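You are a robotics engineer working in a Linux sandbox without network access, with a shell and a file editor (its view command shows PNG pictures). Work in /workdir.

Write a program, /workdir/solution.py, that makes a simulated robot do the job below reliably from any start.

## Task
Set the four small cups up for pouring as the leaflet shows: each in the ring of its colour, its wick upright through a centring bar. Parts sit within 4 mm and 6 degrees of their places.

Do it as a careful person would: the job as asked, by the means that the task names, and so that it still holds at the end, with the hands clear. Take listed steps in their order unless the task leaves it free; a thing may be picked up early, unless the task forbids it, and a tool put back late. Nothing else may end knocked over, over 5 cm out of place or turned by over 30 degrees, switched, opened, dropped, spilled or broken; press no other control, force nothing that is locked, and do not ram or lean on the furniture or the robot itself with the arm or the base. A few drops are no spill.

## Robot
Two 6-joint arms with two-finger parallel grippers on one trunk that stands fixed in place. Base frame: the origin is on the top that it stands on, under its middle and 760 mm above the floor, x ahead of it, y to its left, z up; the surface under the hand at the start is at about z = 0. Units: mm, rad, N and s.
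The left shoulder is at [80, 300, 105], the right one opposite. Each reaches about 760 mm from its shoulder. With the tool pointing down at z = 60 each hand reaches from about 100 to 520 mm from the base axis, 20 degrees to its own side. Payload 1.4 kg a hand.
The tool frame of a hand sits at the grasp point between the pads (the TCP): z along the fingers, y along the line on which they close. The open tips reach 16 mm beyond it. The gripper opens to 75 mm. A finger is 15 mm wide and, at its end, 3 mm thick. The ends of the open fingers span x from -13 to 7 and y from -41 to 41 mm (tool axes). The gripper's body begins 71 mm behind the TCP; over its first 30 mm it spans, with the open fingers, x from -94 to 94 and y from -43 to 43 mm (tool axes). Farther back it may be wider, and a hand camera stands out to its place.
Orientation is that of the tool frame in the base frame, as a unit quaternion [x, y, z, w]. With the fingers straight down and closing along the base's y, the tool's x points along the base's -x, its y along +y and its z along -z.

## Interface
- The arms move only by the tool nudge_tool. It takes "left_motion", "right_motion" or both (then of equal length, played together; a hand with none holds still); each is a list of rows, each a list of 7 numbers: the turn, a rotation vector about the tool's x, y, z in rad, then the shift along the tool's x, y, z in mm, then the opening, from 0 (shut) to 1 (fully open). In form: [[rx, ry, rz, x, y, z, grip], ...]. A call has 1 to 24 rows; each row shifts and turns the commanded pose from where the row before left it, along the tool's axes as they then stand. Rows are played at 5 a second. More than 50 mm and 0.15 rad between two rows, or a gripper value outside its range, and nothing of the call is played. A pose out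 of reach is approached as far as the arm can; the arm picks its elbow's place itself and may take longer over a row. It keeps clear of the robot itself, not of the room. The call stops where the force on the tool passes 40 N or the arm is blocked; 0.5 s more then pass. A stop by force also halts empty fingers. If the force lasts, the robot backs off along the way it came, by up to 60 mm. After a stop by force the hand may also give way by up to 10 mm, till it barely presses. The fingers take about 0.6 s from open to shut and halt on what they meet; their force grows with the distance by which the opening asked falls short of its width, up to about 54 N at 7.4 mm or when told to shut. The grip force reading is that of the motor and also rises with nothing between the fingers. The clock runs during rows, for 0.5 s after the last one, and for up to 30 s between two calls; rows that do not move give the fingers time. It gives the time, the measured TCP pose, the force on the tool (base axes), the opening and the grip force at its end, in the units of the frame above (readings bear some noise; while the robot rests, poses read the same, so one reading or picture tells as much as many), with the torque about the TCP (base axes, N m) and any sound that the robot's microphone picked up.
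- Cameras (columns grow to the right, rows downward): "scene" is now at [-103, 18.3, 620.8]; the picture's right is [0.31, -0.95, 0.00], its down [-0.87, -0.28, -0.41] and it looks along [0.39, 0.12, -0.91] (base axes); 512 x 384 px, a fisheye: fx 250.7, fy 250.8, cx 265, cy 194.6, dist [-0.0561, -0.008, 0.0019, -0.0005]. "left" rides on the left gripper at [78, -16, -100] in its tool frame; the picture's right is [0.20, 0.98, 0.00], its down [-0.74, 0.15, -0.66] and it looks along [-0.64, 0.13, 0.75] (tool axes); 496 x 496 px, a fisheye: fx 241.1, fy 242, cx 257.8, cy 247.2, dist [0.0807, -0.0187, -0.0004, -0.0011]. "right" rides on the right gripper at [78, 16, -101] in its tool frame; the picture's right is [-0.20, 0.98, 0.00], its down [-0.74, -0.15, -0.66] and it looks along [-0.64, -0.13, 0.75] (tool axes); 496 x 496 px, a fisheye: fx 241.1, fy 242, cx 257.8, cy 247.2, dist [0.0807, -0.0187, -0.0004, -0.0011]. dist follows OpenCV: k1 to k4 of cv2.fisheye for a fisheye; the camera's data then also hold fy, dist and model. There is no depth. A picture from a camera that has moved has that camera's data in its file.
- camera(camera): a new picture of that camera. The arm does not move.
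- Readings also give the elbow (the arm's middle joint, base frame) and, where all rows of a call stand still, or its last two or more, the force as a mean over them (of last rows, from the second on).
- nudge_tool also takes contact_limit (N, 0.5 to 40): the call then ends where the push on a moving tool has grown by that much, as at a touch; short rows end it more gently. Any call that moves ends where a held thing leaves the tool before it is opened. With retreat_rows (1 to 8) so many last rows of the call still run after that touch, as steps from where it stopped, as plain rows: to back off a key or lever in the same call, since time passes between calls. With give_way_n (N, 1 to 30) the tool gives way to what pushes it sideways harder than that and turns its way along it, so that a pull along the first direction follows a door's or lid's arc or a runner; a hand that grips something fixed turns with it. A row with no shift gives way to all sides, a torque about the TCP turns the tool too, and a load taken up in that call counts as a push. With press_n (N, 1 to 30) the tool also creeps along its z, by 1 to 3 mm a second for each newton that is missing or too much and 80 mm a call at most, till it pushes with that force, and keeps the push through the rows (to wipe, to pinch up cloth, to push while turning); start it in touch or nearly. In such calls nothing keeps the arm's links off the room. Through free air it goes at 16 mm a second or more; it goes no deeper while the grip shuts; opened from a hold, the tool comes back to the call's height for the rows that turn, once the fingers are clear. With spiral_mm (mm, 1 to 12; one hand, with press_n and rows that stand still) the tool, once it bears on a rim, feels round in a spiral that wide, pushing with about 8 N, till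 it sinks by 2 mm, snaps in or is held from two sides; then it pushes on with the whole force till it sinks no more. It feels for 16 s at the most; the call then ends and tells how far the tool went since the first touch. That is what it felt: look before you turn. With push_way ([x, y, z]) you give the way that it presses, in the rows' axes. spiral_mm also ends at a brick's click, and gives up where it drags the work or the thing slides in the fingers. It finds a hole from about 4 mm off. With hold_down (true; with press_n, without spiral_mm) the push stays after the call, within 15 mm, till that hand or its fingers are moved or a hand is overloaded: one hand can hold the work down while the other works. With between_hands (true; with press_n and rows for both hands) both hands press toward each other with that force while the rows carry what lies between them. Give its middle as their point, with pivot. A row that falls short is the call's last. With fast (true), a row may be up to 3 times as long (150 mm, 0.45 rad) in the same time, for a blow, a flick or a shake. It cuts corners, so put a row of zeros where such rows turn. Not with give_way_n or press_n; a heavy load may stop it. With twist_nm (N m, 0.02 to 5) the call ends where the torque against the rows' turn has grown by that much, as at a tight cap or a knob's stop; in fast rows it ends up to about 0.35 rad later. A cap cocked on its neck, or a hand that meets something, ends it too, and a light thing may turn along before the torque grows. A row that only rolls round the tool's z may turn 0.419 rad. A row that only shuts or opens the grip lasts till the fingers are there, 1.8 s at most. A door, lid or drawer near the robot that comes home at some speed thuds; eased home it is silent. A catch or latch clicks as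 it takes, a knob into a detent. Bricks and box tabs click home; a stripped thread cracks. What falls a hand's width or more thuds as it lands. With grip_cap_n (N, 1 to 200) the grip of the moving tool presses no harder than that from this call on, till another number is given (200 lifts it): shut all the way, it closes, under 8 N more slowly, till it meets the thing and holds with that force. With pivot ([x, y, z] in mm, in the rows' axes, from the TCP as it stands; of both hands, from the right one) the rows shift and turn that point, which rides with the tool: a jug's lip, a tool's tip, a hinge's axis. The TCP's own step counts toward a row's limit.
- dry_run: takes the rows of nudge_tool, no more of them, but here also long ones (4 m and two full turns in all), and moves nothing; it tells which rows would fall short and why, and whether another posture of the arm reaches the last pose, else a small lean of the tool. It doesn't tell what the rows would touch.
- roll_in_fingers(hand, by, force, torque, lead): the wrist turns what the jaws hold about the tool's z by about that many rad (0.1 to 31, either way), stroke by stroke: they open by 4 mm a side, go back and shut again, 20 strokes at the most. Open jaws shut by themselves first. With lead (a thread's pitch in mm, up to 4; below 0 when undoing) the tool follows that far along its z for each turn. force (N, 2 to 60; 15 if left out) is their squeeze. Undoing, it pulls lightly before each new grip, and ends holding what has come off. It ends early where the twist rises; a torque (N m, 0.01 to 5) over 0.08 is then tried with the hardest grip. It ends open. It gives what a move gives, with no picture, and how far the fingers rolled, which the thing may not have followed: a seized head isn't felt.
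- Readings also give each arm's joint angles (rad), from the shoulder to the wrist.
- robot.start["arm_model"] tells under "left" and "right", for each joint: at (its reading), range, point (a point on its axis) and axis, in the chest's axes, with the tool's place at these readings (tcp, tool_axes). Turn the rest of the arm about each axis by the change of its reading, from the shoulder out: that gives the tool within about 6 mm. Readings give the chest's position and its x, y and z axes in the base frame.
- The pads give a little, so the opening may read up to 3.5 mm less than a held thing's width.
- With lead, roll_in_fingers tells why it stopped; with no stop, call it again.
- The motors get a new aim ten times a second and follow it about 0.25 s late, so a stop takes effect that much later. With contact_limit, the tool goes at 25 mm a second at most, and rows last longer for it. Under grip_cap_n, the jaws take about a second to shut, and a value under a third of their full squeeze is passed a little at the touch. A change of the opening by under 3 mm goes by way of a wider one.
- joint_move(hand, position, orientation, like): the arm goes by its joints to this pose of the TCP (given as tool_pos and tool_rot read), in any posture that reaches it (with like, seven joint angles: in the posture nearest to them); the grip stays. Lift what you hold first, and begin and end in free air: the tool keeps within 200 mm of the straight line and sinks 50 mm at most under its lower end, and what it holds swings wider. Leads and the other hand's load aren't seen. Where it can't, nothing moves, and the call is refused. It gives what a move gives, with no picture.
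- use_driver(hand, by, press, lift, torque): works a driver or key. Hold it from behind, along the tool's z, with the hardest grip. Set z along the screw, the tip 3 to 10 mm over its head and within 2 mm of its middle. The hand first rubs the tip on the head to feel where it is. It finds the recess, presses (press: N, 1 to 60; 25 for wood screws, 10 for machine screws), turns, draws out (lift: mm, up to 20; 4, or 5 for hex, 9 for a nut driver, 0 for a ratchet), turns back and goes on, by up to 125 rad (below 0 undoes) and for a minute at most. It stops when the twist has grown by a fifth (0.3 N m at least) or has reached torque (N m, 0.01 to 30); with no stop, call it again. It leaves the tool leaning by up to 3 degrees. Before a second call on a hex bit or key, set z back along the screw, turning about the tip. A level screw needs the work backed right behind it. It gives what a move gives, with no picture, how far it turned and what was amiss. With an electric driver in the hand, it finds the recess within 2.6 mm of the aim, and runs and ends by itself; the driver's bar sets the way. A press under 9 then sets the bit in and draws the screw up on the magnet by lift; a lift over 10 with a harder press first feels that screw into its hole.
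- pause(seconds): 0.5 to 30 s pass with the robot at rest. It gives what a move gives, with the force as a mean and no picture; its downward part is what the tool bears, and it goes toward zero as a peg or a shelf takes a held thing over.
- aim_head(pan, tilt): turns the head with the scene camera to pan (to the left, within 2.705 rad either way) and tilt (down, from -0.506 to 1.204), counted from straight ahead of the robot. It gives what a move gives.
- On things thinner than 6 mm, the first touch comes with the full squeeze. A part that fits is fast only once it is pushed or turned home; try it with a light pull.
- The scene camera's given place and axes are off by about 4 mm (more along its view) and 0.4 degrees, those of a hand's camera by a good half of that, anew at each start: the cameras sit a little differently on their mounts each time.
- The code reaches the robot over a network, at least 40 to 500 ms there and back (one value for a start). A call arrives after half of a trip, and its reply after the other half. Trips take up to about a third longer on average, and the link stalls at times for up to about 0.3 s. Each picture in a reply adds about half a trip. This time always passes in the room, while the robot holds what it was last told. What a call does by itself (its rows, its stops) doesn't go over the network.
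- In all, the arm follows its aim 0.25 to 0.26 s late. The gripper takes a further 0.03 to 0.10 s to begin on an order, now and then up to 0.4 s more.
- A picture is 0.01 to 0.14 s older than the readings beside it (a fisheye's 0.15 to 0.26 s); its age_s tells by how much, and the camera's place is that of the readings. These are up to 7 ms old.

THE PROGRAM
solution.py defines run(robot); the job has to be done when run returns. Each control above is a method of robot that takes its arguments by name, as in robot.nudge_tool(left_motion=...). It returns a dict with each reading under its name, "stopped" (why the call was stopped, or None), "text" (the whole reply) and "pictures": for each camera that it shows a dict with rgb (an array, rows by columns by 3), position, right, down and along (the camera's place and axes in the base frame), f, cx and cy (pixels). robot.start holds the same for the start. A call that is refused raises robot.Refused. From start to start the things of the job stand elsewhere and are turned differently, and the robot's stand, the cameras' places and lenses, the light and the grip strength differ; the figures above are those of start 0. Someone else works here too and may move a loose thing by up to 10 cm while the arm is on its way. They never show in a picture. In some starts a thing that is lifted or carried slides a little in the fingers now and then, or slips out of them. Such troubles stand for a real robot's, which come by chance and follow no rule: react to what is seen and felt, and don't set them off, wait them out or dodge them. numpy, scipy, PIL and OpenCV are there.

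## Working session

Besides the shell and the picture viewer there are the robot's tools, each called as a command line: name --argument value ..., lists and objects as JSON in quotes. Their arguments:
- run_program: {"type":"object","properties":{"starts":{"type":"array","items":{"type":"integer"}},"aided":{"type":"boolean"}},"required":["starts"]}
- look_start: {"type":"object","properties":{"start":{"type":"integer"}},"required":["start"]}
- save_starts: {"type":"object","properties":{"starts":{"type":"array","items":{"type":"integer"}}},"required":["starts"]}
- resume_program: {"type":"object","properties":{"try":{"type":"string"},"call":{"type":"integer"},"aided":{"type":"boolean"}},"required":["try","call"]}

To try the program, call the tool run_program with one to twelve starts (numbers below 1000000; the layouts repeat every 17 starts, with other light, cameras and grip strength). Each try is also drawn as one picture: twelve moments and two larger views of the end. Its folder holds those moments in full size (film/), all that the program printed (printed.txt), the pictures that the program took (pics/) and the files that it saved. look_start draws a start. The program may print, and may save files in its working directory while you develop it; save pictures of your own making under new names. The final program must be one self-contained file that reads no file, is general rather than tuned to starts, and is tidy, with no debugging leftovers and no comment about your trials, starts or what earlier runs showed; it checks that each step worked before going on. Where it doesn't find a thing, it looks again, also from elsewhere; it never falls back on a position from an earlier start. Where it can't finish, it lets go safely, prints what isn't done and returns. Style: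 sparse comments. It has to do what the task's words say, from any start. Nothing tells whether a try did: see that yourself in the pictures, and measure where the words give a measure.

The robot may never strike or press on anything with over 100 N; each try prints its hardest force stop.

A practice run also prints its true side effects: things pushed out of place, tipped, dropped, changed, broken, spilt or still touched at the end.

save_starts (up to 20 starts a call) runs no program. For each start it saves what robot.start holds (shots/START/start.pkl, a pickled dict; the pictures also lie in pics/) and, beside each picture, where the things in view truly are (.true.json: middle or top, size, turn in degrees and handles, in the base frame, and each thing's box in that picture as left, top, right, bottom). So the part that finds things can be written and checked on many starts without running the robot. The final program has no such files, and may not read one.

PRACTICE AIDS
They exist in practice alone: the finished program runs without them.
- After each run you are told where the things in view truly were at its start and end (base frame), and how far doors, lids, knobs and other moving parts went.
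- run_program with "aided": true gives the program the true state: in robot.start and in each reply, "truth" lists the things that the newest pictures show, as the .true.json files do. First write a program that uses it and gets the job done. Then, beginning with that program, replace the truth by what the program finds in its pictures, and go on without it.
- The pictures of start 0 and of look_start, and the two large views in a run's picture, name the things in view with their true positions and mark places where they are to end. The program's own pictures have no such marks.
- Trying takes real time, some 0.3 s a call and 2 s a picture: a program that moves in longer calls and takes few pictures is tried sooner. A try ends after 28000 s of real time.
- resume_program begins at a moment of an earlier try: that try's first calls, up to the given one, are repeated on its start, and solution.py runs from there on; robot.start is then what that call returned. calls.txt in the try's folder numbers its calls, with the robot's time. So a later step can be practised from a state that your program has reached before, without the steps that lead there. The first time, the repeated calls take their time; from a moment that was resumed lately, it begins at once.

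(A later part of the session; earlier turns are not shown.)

run_program --starts '[1,5,8,12]' --aided true

```text
start 1: the program ran to its end; ended at 645 s after 331 calls; force stops 0; side effects: none; picture: runs/012_start1/film.png
truly, at the start (base frame, mm): pouring jig middle [269.0, -35.0, 14.0], turned -86.0 degrees; small casting cup middle [212.0, 140.0, 40.0], turned -133.0 degrees; short waxed wick middle [220.0, -348.0, 52.0], turned -90.0 degrees; wick centring bar middle [126.0, -182.0, 6.0], turned 84.0 degrees; small casting cup middle [270.0, 252.0, 40.0], turned -50.0 degrees; short waxed wick middle [280.0, -348.0, 52.0], turned -90.0 degrees; wick centring bar middle [280.0, -250.0, 15.0], turned -95.0 degrees; small casting cup middle [403.0, 147.0, 40.0], turned 24.0 degrees; short waxed wick middle [340.0, -348.0, 52.0], turned -90.0 degrees; wick centring bar middle [487.0, -350.0, 6.0], turned 40.0 degrees; small casting cup middle [424.0, 269.0, 40.0], turned 34.0 degrees; short waxed wick middle [400.0, -348.0, 52.0], turned -90.0 degrees; wick centring bar middle [387.0, -382.0, 15.0], turned 4.0 degrees; wick bar board middle [310.0, -290.0, 5.0], turned -90.0 degrees; craft stick middle [382.0, 415.0, 1.0], turned -66.0 degrees; casting cup board middle [307.0, 186.0, 5.0], turned -91.0 degrees
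truly, at the end (base frame, mm): pouring jig middle [269.0, -35.0, 14.0], turned -86.0 degrees; small casting cup middle [313.0, 14.0, 41.0], turned -135.0 degrees; wick centring bar middle [126.0, -182.0, 6.0], turned 84.0 degrees; small casting cup middle [318.0, -79.0, 41.0], turned -99.0 degrees; wick centring bar middle [280.0, -250.0, 15.0], turned -95.0 degrees; small casting cup middle [219.0, 9.0, 41.0], turned -12.0 degrees; wick centring bar middle [487.0, -350.0, 6.0], turned 40.0 degrees; small casting cup middle [224.0, -86.0, 41.0], turned -27.0 degrees; wick centring bar middle [387.0, -382.0, 15.0], turned 4.0 degrees; sponge middle [25.0, -680.0, 16.0]; wick bar board middle [310.0, -290.0, 5.0], turned -90.0 degrees; trivet middle [250.0, -760.0, 9.0], turned -85.0 degrees; candle snuffer middle [58.0, -820.0, 15.0], turned 174.0 degrees; steel wax pitcher middle [413.0, -576.0, 48.0], turned 60.0 degrees; steel wax pitcher middle [399.0, -787.0, 48.0], turned 30.0 degrees
truly, parts that move: kitchen scale tare button slides from 0 (shut) to 2 (open) mm: -0 at the start, -0 to -0 on the way, -0 at the end; left hot plate heat dial turns from 210 (shut) to 0 (open) degrees: 210 at the start, 210 to 210 on the way, 210 at the end

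RuntimeError: dev call limit

the wick is not in the fingers

start 5: the program ran to its end; ended at 725 s after 331 calls; force stops 0; side effects: none; picture: runs/012_start5/film.png
truly, at the start (base frame, mm): pouring jig middle [228.0, 105.0, 14.0], turned -88.0 degrees; small casting cup middle [356.0, 357.0, 40.0], turned -93.0 degrees; short waxed wick middle [226.0, -218.0, 52.0], turned -87.0 degrees; wick centring bar middle [181.0, -112.0, 15.0], turned 67.0 degrees; small casting cup middle [274.0, 270.0, 40.0], turned -120.0 degrees; short waxed wick middle [286.0, -215.0, 52.0], turned -87.0 degrees; wick centring bar middle [294.0, -170.0, 15.0], turned 11.0 degrees; short waxed wick middle [345.0, -211.0, 52.0], turned -87.0 degrees; wick centring bar middle [477.0, -238.0, 6.0], turned -93.0 degrees; small casting cup middle [382.0, 434.0, 40.0], turned 7.0 degrees; short waxed wick middle [405.0, -208.0, 52.0], turned -87.0 degrees; wick centring bar middle [433.0, -75.0, 15.0], turned -161.0 degrees; casting cup board middle [320.0, 347.0, 5.0], turned -90.0 degrees; steel wax pitcher middle [413.0, -426.0, 48.0], turned 60.0 degrees; left hot plate heat dial middle [523.0, -395.0, 43.0], turned to 210.0 degrees (shut 210.0, open 0.0); wick bar board middle [312.0, -155.0, 5.0], turned -87.0 degrees
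truly, at the end (base frame, mm): pouring jig middle [228.0, 105.0, 14.0], turned -88.0 degrees; small casting cup middle [274.0, 154.0, 41.0], turned -153.0 degrees; short waxed wick middle [226.0, -218.0, 52.0], turned -87.0 degrees; wick centring bar middle [181.0, -112.0, 15.0], turned 67.0 degrees; small casting cup middle [276.0, 60.0, 41.0], turned -169.0 degrees; short waxed wick middle [286.0, -215.0, 52.0], turned -87.0 degrees; wick centring bar middle [294.0, -170.0, 15.0], turned 11.0 degrees; small casting cup middle [179.0, 151.0, 41.0], turned -129.0 degrees; short waxed wick middle [345.0, -211.0, 52.0], turned -87.0 degrees; wick centring bar middle [477.0, -238.0, 6.0], turned -93.0 degrees; small casting cup middle [183.0, 57.0, 41.0], turned -90.0 degrees; short waxed wick middle [405.0, -208.0, 52.0], turned -87.0 degrees; wick centring bar middle [433.0, -75.0, 15.0], turned -161.0 degrees; sponge middle [25.0, -530.0, 16.0]; candle snuffer middle [58.0, -670.0, 15.0], turned 174.0 degrees; casting cup board middle [320.0, 347.0, 5.0], turned -90.0 degrees
truly, parts that move: left hot plate heat dial turns from 210 (shut) to 0 (open) degrees: 210 at the start, 210 to 210 on the way, 210 at the end; kitchen scale tare button slides from 0 (shut) to 2 (open) mm: -0 at the start, -0 to -0 on the way, -0 at the end

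RuntimeError: dev call limit

the blue cup is not where it was

start 8: the program ran to its end; ended at 685 s after 331 calls; force stops 0; side effects: wicking wick is still touched; picture: runs/012_start8/film.png
truly, at the start (base frame, mm): pouring jig middle [249.0, 105.0, 14.0], turned -75.0 degrees; small casting cup middle [301.0, 317.0, 40.0], turned 163.0 degrees; short waxed wick middle [223.0, -241.0, 52.0], turned -85.0 degrees; wick centring bar middle [187.0, -174.0, 15.0], turned 82.0 degrees; small casting cup middle [174.0, 447.0, 40.0], turned 11.0 degrees; short waxed wick middle [282.0, -235.0, 52.0], turned -85.0 degrees; wick centring bar middle [308.0, -92.0, 15.0], turned -22.0 degrees; small casting cup middle [403.0, 349.0, 40.0], turned -13.0 degrees; short waxed wick middle [342.0, -230.0, 52.0], turned -85.0 degrees; wick centring bar middle [347.0, -153.0, 15.0], turned -158.0 degrees; small casting cup middle [408.0, 443.0, 40.0], turned -150.0 degrees; short waxed wick middle [402.0, -224.0, 52.0], turned -85.0 degrees; wick centring bar middle [468.0, -269.0, 6.0], turned 46.0 degrees; steel wax pitcher middle [413.0, -426.0, 48.0], turned 60.0 degrees; casting cup board middle [292.0, 382.0, 5.0], turned -91.0 degrees; wick bar board middle [307.0, -175.0, 5.0], turned -85.0 degrees
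truly, at the end (base frame, mm): pouring jig middle [249.0, 105.0, 14.0], turned -75.0 degrees; small casting cup middle [283.0, 162.0, 41.0], turned 119.0 degrees; short waxed wick middle [191.0, 140.0, 57.0], turned -27.0 degrees; wick centring bar middle [187.0, -174.0, 15.0], turned 82.0 degrees; small casting cup middle [307.0, 72.0, 41.0], turned -88.0 degrees; short waxed wick middle [305.0, 69.0, 57.0], turned -35.0 degrees; wick centring bar middle [308.0, -92.0, 15.0], turned -22.0 degrees; small casting cup middle [192.0, 139.0, 41.0], turned -132.0 degrees; short waxed wick middle [283.0, 162.0, 57.0], turned -31.0 degrees; wick centring bar middle [347.0, -153.0, 15.0], turned -158.0 degrees; small casting cup middle [215.0, 48.0, 41.0], turned 134.0 degrees; short waxed wick middle [218.0, 53.0, 57.0], turned -40.0 degrees; wick centring bar middle [468.0, -269.0, 6.0], turned 46.0 degrees; wick bar board middle [307.0, -175.0, 5.0], turned -85.0 degrees; craft stick middle [270.0, 585.0, 1.0], turned -92.0 degrees; craft stick middle [282.0, 574.0, 1.0], turned -91.0 degrees
truly, parts that move: kitchen scale tare button slides from 0 (shut) to 2 (open) mm: -0 at the start, -0 to -0 on the way, -0 at the end; left hot plate heat dial turns from 210 (shut) to 0 (open) degrees: 210 at the start, 210 to 210 on the way, 210 at the end

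RuntimeError: dev call limit

the wick has left the fingers

start 12: the program ran to its end; ended at 663 s after 331 calls; force stops 0; side effects: wicking bar is still touched; picture: runs/012_start12/film.png
truly, at the start (base frame, mm): pouring jig middle [238.0, 94.0, 14.0], turned -77.0 degrees; small casting cup middle [235.0, 299.0, 40.0], turned -63.0 degrees; short waxed wick middle [220.0, -198.0, 52.0], turned -90.0 degrees; wick centring bar middle [190.0, -135.0, 15.0], turned 64.0 degrees; small casting cup middle [211.0, 462.0, 36.0], turned -65.0 degrees; short waxed wick middle [280.0, -198.0, 52.0], turned -90.0 degrees; wick centring bar middle [421.0, -68.0, 15.0], turned -66.0 degrees; small casting cup middle [403.0, 279.0, 40.0], turned 174.0 degrees; short waxed wick middle [340.0, -198.0, 52.0], turned -90.0 degrees; wick centring bar middle [505.0, -139.0, 6.0], turned -168.0 degrees; small casting cup middle [384.0, 388.0, 40.0], turned 28.0 degrees; short waxed wick middle [400.0, -198.0, 52.0], turned -90.0 degrees; wick centring bar middle [482.0, -240.0, 6.0], turned -58.0 degrees; steel wax pitcher middle [413.0, -426.0, 48.0], turned 60.0 degrees; casting cup board middle [311.0, 344.0, 5.0], turned -90.0 degrees; left hot plate heat dial middle [523.0, -395.0, 43.0], turned to 210.0 degrees (shut 210.0, open 0.0)
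truly, at the end (base frame, mm): pouring jig middle [238.0, 94.0, 14.0], turned -77.0 degrees; small casting cup middle [274.0, 152.0, 41.0], turned -124.0 degrees; short waxed wick middle [182.0, 126.0, 57.0], turned -47.0 degrees; wick centring bar middle [183.0, 128.0, 75.0], turned 103.0 degrees; small casting cup middle [295.0, 60.0, 41.0], turned 157.0 degrees; short waxed wick middle [275.0, 153.0, 58.0], turned -60.0 degrees; wick centring bar middle [274.0, 155.0, 77.0], turned -76.0 degrees; small casting cup middle [182.0, 128.0, 41.0], turned 143.0 degrees; short waxed wick middle [204.0, 39.0, 57.0], turned -38.0 degrees; wick centring bar middle [505.0, -139.0, 6.0], turned -168.0 degrees; small casting cup middle [204.0, 38.0, 41.0], turned -45.0 degrees; short waxed wick middle [296.0, 60.0, 57.0], turned -61.0 degrees; wick centring bar middle [482.0, -240.0, 6.0], turned -58.0 degrees; casting cup board middle [311.0, 344.0, 5.0], turned -90.0 degrees; wicking leaflet middle [585.0, 164.0, 133.0], turned -92.0 degrees; wick bar board middle [310.0, -140.0, 5.0], turned -90.0 degrees
truly, parts that move: left hot plate heat dial turns from 210 (shut) to 0 (open) degrees: 210 at the start, 210 to 210 on the way, 210 at the end; kitchen scale tare button slides from 0 (shut) to 2 (open) mm: -0 at the start, -0 to -0 on the way, -0 at the end

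RuntimeError: dev call limit
```

```bash
cd /workdir && ls && wc -l src/*.py && cat src/a_geom.py src/b_view.py
```

```text
build.sh
dev
pics
runs
shots
solution.py
src
start0
  172 src/a_geom.py
  234 src/b_view.py
  251 src/c_things.py
  196 src/d_arm.py
   78 src/e_room.py
  153 src/f_world.py
   90 src/g_plan.py
  396 src/h_job.py
 1570 total
"""Sets four casting cups up for pouring: cups into their rings, then wicks, then centring bars."""
from collections import namedtuple
from copy import copy

import cv2
import numpy as np
from scipy.ndimage import gaussian_filter1d
from scipy.optimize import least_squares
from scipy.spatial.transform import Rotation

HANDS = ("left", "right")
SIDE = {"left": 1, "right": -1}
JOINTS = [0, 1, 3, 4, 5, 6]
X, Y, Z = np.eye(3)

# Sizes in mm. The jig's frame lies on its top, with x from the orange ring to the blue one.
RINGS = {"orange": (-1, 1), "blue": (1, 1), "green": (-1, -1), "pink": (1, -1)}
RING_STEP, RING_R, JIG_HALF, JIG_TOP, POCKET, POCKET_R = 47.0, 35.8, 95.0, 28.0, 21.0, 24.6
RIM_R, RIM_Z = 25.0, 1.1
BOARD_HALF, BOARD_TOP = np.array([100.0, 130.0]), 9.0
CUP_H, CUP_FOOT, CUP_MOUTH, CUP_BEAD, CUP_FLOOR = 62.3, 21.6, 29.2, 1.7, 2.0
WICK_H, WICK_R, TAB_R = 86.0, 1.4, 10.0
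BAR_L, BAR_W, BAR_H, BOSS_L, BOSS_H, HOLE_R, FUNNEL_R = 38.0, 8.0, 11.0, 24.0, 3.0, 2.5, 5.5


# ---------------------------------------------------------------- geometry

def unit(v):
    v = np.asarray(v, float)
    return v / (np.linalg.norm(v, axis=-1, keepdims=True) + 1e-12)


def dot(a, b):
    return (a * b).sum(-1)


def pose(rot=(0, 0, 0), pos=(0, 0, 0)):
    """Transforms from rotation vectors and positions; both broadcast."""
    rot, pos = np.broadcast_arrays(np.asarray(rot, float), np.asarray(pos, float))
    T = np.zeros(rot.shape[:-1] + (4, 4))
    T[..., :3, :3] = Rotation.from_rotvec(rot.reshape(-1, 3).copy()).as_matrix().reshape(rot.shape + (3,))
    T[..., :3, 3] = pos
    T[..., 3, 3] = 1
    return T


def shift(pos):
    T = np.zeros(np.shape(pos)[:-1] + (4, 4)) + np.eye(4)
    T[..., :3, 3] = pos
    return T


def turn(axis, degrees):
    return pose(np.radians(degrees)[..., None] * np.asarray(axis, float))


def about(point, T):
    return shift(point) @ T @ shift(-np.asarray(point))


def from_axes(axes, pos):
    u, _, v = np.linalg.svd(np.array(axes, float).T)
    T = shift(pos)
    T[:3, :3] = u @ v
    return T


def inv(T):
    return np.linalg.inv(T)


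def rotvec(T):
    return Rotation.from_matrix(T[..., :3, :3]).as_rotvec()


def spin(T, v):
    return np.asarray(v, float) @ np.swapaxes(T[..., :3, :3], -1, -2)


def apply(T, P):
    P = np.asarray(P, float)
    return spin(T, P) + (T[..., :3, 3] if P.ndim == 1 else T[..., None, :3, 3])


def angle(a, b):
    return np.degrees(np.arccos(np.clip(dot(unit(a), unit(b)), -1, 1)))


def heading(v):
    return np.degrees(np.arctan2(v[..., 1], v[..., 0]))


def align(a, b):
    """The least rotation that takes direction a to direction b."""
    return turn(unit(np.cross(a, b) + 1e-9 * X), angle(a, b))


def circle(n):
    a = (np.arange(n) + 0.5) * 2 * np.pi / n
    return np.c_[np.cos(a), np.sin(a), np.zeros(n)]


def grid(*axes):
    return np.stack(np.meshgrid(*axes, indexing="ij"), -1).reshape(-1, len(axes)).astype(float)


def ramp(v, low, high):
    return np.clip((v - low) / (high - low), 0, 1)


def tool_pose(pos, yaw, pitch, roll=0.0):
    """Fingers down, then leaning forward by pitch with the camera behind them."""
    return shift(pos) @ turn(Z, yaw) @ turn(Y, 180 - np.asarray(pitch, float)) @ turn(Z, roll)


class Chain:
    """One arm's kinematics: a vertical joint, three level ones, then the wrist's yaw and roll."""

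    def __init__(self, start, hand):
        model = start["arm_model"][hand]
        chest = from_axes(start["chest axes"], start["chest position"])
        self.limits = np.array(model["range"])[JOINTS]
        self.zero = np.array(model["at"])[JOINTS]
        self.point = apply(chest, np.array(model["point"])[JOINTS])
        self.axis = unit(spin(chest, np.array(model["axis"])[JOINTS]))
        self.tool = chest @ from_axes(model["tool_axes"], model["tcp"])
        level = np.array([0, 0, np.pi / 2, 0, np.pi / 2, 0])
        self.tool, self.point, self.axis = self.links(level)
        self.zero = level
        self.base = self.point[0] * [1, 1, 0]
        self.wrist = np.array([self.point[4, 0], self.point[4, 1], self.point[5, 2]])

    def links(self, q):
        """The tool's pose, and a point and the axis of each joint."""
        steps = pose((np.asarray(q) - self.zero)[..., None] * self.axis)
        steps[..., :3, 3] = self.point - (steps[..., :3, :3] @ self.point[..., None])[..., 0]
        T = np.broadcast_to(np.eye(4), steps.shape[:-3] + (4, 4))
        points, axes = [], []
        for j in range(6):
            points.append(apply(T, self.point[j]))
            axes.append(spin(T, self.axis[j]))
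            T = T @ steps[..., j, :, :]
        return T @ self.tool, np.stack(points, -2), np.stack(axes, -2)

    def forward(self, q):
        return self.links(q)[0]

    def inverse(self, T):
        """Joint angles for tool poses, elbow up; NaN where a pose is out of reach."""
        T = T @ inv(self.tool)
        wrist = apply(T, self.wrist) - self.base
        yaw = np.arctan2(wrist[..., 1], wrist[..., 0])
        local = pose(-yaw[..., None] * Z) @ T
        ahead = local[..., :3, 0]
        pitch = np.arctan2(-ahead[..., 2], ahead[..., 0])
        pitch = np.where(pitch < -np.pi / 2, pitch + 2 * np.pi, pitch)
        swing = np.arcsin(np.clip(ahead[..., 1], -1, 1))
        rest = pose(-swing[..., None] * Z) @ pose(-pitch[..., None] * Y) @ local
        roll = np.arctan2(rest[..., 2, 1], rest[..., 1, 1])
        flat = [complex(p[0] - self.base[0], p[2]) for p in (*self.point[1:4], self.wrist)]
        upper, fore, hand = np.diff(flat)
        goal = np.hypot(wrist[..., 0], wrist[..., 1]) + 1j * wrist[..., 2] - flat[0] - hand * np.exp(-1j * pitch)
        cos = (abs(goal) ** 2 + abs(upper) ** 2 - abs(fore) ** 2) / (2 * abs(goal) * abs(upper))
        lift = np.angle(goal) + np.arccos(np.where(abs(cos) < 0.9999, cos, np.nan))
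        lean = np.angle(upper) - lift
        bend = np.angle(fore) - np.angle(goal - abs(upper) * np.exp(1j * lift))
        sense = np.sign(self.axis[range(6), [2, 1, 1, 1, 2, 0]])
        q = np.stack([yaw, lean, bend - lean, pitch - bend, swing, roll], -1)
        return self.zero + sense * ((q + np.pi) % (2 * np.pi) - np.pi)

    def margin(self, q):
        return np.nan_to_num(np.minimum(q - self.limits[:, 0], self.limits[:, 1] - q).min(-1), nan=-1.0)
# The hand cameras' mounts; by joint, the lead that a command needs over friction, bare and under load,
# and the share of that lead by which the drive gives.
MOUNTS = {"left": pose([-0.5991, -0.4881, 1.3039], [78.2, -16.2, -100.3]),
          "right": pose([-0.5147, -0.6330, 1.6901], [78.2, 16.2, -100.3])}
LEAD = np.array([[9, 4, 2, 24, 16, 17], [0, 25, 26, 15, 15, 0]]) / 1000
GIVE = np.array([-0.33, -0.04, -0.02, -0.05, -0.16, -0.1])
FULL = 75.0


def box(low, high, step):
    """Points on the faces of a box."""
    P = grid(*[np.linspace(a, b, int(np.ceil((b - a) / step)) + 1) for a, b in zip(low, high)])
    return P[((P == low) | (P == high)).any(1)]


def hand_parts(hand, width):
    """Convex parts of a hand in its tool frame: two fingers, body, wrist and camera."""
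    levels = np.array([16, 11, 6, 0, -7, -14, -22, -30, -38, -46, -54, -62.0])
    backs = np.interp(-levels, [-16, -6, 36, 62], [-3, -13, -47, -92])
    thick = np.interp(-levels, [-16, 14, 55], [3, 7, 24])
    finger = np.vstack([box((b, width / 2, z), (7, width / 2 + t, z), 9) for z, b, t in zip(levels, backs, thick)])
    wrist = np.vstack([circle(16) * 36 + [-44, 0, z] for z in range(-110, -230, -16)])
    camera = box((64, -31, -128), (96, -1, -94), 11) * [1, SIDE[hand], 1]
    return [finger, finger * [1, -1, 1], box((-94, -45, -101), (10, 45, -68), 14), wrist, camera]


# ---------------------------------------------------------------- pictures

class View:
    """A fisheye picture, its camera's pose, its colour maps and the pixels that nothing known hides."""

    def __init__(self, picture, T):
        self.T = T
        self.holes = []
        self.focal = np.array([picture["f"], picture["fy"]])
        self.middle = np.array([picture["cx"], picture["cy"]])
        self.lens = np.r_[picture["dist"][::-1], 1]
        self.rgb = cv2.GaussianBlur(picture["rgb"].astype(np.float32), (0, 0), 0.5)
        light = self.rgb.mean(-1)
        self.open = cv2.erode(np.float32(cv2.blur(light, (9, 9)) > 6), np.ones((15, 15)))
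        red, green, blue = cv2.split(self.rgb / (3 * light[..., None] + 30))
        a, b = red - green, green - blue
        around = cv2.medianBlur(np.uint8(light), 9).astype(np.float32)
        self.maps = {
            "green": ramp(b - a, 0.12, 0.22) * ramp(-a, 0, 0.04) * ramp(a + b, 0, 0.04),
            "orange": ramp(b, 0.125, 0.19) * ramp(a, -0.02, 0.02),
            "pink": ramp(a - b, 0.035, 0.08) * ramp(-b, -0.01, 0.015) * ramp(a, 0, 0.03) * ramp(-a, -0.26, -0.21),
            "blue": ramp(-a, 0.075, 0.13) * ramp(-b, 0, 0.03) * ramp(b - a, 0.01, 0.04),
            "pale": ramp(-np.hypot(a, b), -0.07, -0.035),
            "slate": ramp(-a - b, -0.04, 0.03),
            "wood": 16 * b,
            "wood spots": 16 * (b - cv2.blur(b, (25, 25))) * (a > 0) * (b > 0.06),
            "thin": 6 * np.abs(light - around) / (around + 20),
            "shade": -2 * np.log(light + 15),
        }

    @property
    def eye(self):
        return self.T[:3, 3]

    def project(self, P):
        c = (P - self.eye) @ self.T[:3, :3]
        r = np.hypot(c[..., 0], c[..., 1]) + 1e-9
        t = np.arctan2(r, c[..., 2])
        t *= np.polyval(self.lens, np.minimum(t * t, 2))
        return self.middle + self.focal * c[..., :2] * (t / r)[..., None]

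    def rays(self, uv):
        d = (uv - self.middle) / self.focal
        r = t = np.linalg.norm(d, axis=-1, keepdims=True) + 1e-9
        for _ in range(8):
            t = r / np.polyval(self.lens, t * t)
        return spin(self.T, np.concatenate([d * np.sin(t) / r, np.cos(t)], -1))

    def on_level(self, uv, z):
        rays = self.rays(uv)
        return self.eye + rays * ((z - self.eye[2]) / np.minimum(rays[..., 2], -0.02))[..., None]

    def sample(self, image, uv):
        image = self.maps[image] if isinstance(image, str) else image
        n = uv.size // 2
        table = np.resize(np.float32(uv), (n // 1024 + 1, 1024, 2))
        values = cv2.remap(image, table, None, cv2.INTER_LINEAR)
        return values.reshape((-1,) + image.shape[2:])[:n].reshape(uv.shape[:-1] + image.shape[2:])

    def probe(self, image, P):
        """An image's values at points in the room, and whether the points are in sight."""
        uv = self.project(P)
        return self.sample(image, uv), self.sample(self.open, uv) * ~self.buried(P)

    def buried(self, P):
        """Whether points lie so deep in a round hole that its rim hides them."""
        hidden = np.zeros(P.shape[:-1], bool)
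        for middle, radius in self.holes:
            depth = middle[2] - P[..., 2:]
            crossing = P + (self.eye - P) * depth / (self.eye[2] - P[..., 2:])
            hidden |= ((depth[..., 0] > 0) & (np.linalg.norm((P - middle)[..., :2], axis=-1) < radius + 0.5)
                       & (np.linalg.norm(crossing - middle, axis=-1) > radius - 1.5))
        return hidden

    def seen_from(self, T):
        view = copy(self)
        view.T = T
        return view

    def narrowed(self, share):
        """This view as if the room were widened along y, so that what is pressed to that share looks whole."""
        T = self.T.copy()
        T[1] *= [share, share, share, 1 / share]
        return self.seen_from(T)

    def without(self, parts, margin=2):
        """This view with the outlines of convex parts blanked."""
        view = copy(self)
        view.open = self.open.copy()
        for P in parts:
            P = P[(P - self.eye) @ self.T[:3, 2] > 5]
            if len(P) > 2:
                outline = cv2.convexHull(np.int32(np.round(self.project(P))))
                cv2.fillConvexPoly(view.open, outline, 0)
                cv2.polylines(view.open, [outline], True, 0, 2 * margin)
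        return view


def ridge(middle, left, right):
    """How far a colour stands out from both of its neighbours, as a share of their brightness."""
    return np.sqrt(np.maximum(dot(middle - left, middle - right), 0)) / ((left + right).mean(-1) / 2 + 25)


def find_edges(view, P, along, out, cue, reach):
    """For points on a model's edges: the picture's matching edge point, the normal and a weight."""
    uv = view.project(P)
    tangent = unit(view.project(P + 0.1 * along) - uv)
    normal = tangent[:, ::-1] * [1, -1]
    normal *= np.where(dot(view.project(P + 0.1 * out) - uv, normal) < 0, -1, 1)[:, None]
    steps = np.arange(-reach - 5, reach + 5.1, 0.5)
    line = uv[:, None] + steps[:, None] * normal[:, None]
    rgb = sum(view.sample(view.rgb, line + k * tangent[:, None]) for k in (-1, 0, 1)) / 3
    if cue == "ridge":
        half = np.clip(WICK_R * view.focal[0] / np.linalg.norm(P - view.eye, axis=1).mean(), 0.5, 3)
        rgb = gaussian_filter1d(rgb, half, axis=1)
        gap = int(2 * half + 3.5)
        response = strength = ridge(rgb, np.roll(rgb, gap, 1), np.roll(rgb, -gap, 1))
    else:
        response = np.linalg.norm(gaussian_filter1d(rgb, 1.3, axis=1, order=1), axis=-1)
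        strength = 5 * response / (rgb.mean((1, 2))[:, None] + 25)
    strength = strength / (strength + 0.08)
    if cue in view.maps:
        value = view.sample(cue, line)
        strength = strength * ramp(np.roll(value, 4, 1) - np.roll(value, -4, 1), 0.03, 0.35)
    before, after = np.roll(response, 1, 1), np.roll(response, -1, 1)
    clear = view.sample(view.open, line) > 0.9
    strength = strength * (response >= before) * (response > after) * (np.abs(steps) <= reach) * clear
    pick = np.arange(len(P)), np.argmax(strength * np.exp(-(steps / reach) ** 2), 1)
    fine = 0.25 * (before - after)[pick] / np.minimum((before + after - 2 * response)[pick], -1e-6)
    seen = clear[:, len(steps) // 2]
    return uv + normal * (steps[pick[1]] + np.clip(fine, -0.3, 0.3))[:, None], normal, strength[pick] * seen, seen


Fit = namedtuple("Fit", "T support seen information")


def fit_edges(sights, T, slack, pivot=None, reaches=(6, 4, 3, 2, 2)):
    """Fits a pose to edges in pictures.

    sights lists (thing, its pose in the fitted frame, view); slack is T's spread in mm and in degrees about pivot.
    """
    pivot = apply(T, sights[0][0].middle) if pivot is None else pivot
    scale = np.r_[slack[:3], np.radians(slack[3:])]

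    def moved(x):
        return about(pivot, pose((x * scale)[..., 3:], (x * scale)[..., :3])) @ T

    x = np.zeros(6)
    for reach in reaches:
        matches = []
        for thing, seat, view in sights:
            now = moved(x) @ seat
            for P, along, out, cue, weight in thing.edges(apply(inv(now), view.eye)):
                bare = ~view.buried(apply(now, P))
                if bare.any():
                    along, out = (spin(now, np.broadcast_to(v, P.shape)[bare]) for v in (along, out))
                    uv, normal, *rates = find_edges(view, apply(now, P[bare]), along, out, cue, reach)
                    matches.append((view, apply(seat, P[bare]), uv, normal, weight * np.array([*rates, bare[bare]])))
        if not matches:
            return Fit(T, 0.0, 0.0, np.zeros((6, 6)))
        strength, seen, weights = np.hstack([match[-1] for match in matches])
        for _ in range(3):
            tries = moved(x + np.vstack([np.zeros(6), 1e-3 * np.eye(6)]))
            errors = np.hstack([dot(view.project(apply(tries, P)) - uv, normal) for view, P, uv, normal, _ in matches])
            J = (errors[1:] - errors[0]) / 1e-3
            trust = strength / (1 + (errors[0] / (0.5 * reach)) ** 2) ** 2 / (0.35 * reach) ** 2
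            information = (J * trust) @ J.T + np.eye(6)
            x = x - np.linalg.solve(information, (J * trust) @ errors[0] + x)
    support = (strength * np.exp(-errors[0] ** 2)).sum() / (seen.sum() + 1e-6)
    return Fit(moved(x), support, seen.sum() / weights.sum(), information / np.outer(scale, scale))


def fit_one(thing, views, T, slack, **options):
    return fit_edges([(thing, np.eye(4), view) for view in views], T, slack, **options)


def climb(thing, views, T, spread, rng, settle=lambda T: T, keep=120, rounds=9):
    """Improves the most promising of many poses by random steps; returns them best first, with scores."""
    def rate(T):
        return sum(thing.score(view, T) for view in views) / len(views) + thing.likelihood(T)

    T = T[np.argsort(-rate(T))[:keep]]
    for k in range(rounds):
        x = rng.normal(size=(len(T), 24, 6)) * (rng.random((len(T), 24, 6)) < 0.6) * spread * 0.78 ** k
        x[:, 0] = 0
        tries = settle(about(apply(T, thing.middle)[:, None], pose(np.radians(x[..., 3:]), x[..., :3])) @ T[:, None])
        scores = rate(tries.reshape(-1, 4, 4)).reshape(len(T), -1)
        T, scores = tries[np.arange(len(T)), scores.argmax(1)], scores.max(1)
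    order = np.argsort(-scores)
    return T[order], scores[order]


def propose(thing, view, near, radius, rng, settle, count):
    """Resting poses that put some point of a thing on pixels that look like it."""
    weight = np.clip(view.maps[thing.seed] - 0.25, 0, 0.5) * view.open
    uv = np.argwhere(weight > 0)[:, ::-1]
    close = np.linalg.norm(view.on_level(uv, thing.middle[2])[:, :2] - near[:2], axis=1) < radius + 60
    if not close.any():
        return np.zeros((0, 4, 4))
    chance = np.float64(weight[weight > 0][close])
    uv = rng.choice(uv[close], count, p=chance / chance.sum())
    T = turn(Z, rng.uniform(0, 360, count)) @ rng.choice(thing.rests, count)
    spots = rng.choice(thing.spots, count)[:, None]
    for _ in range(3):
        P = apply(T, spots)[:, 0]
        T[:, :3, 3] += view.on_level(uv, P[:, 2]) - P
        T = settle(T)
    return T[np.linalg.norm(apply(T, thing.middle)[:, :2] - near[:2], axis=1) < radius]
```

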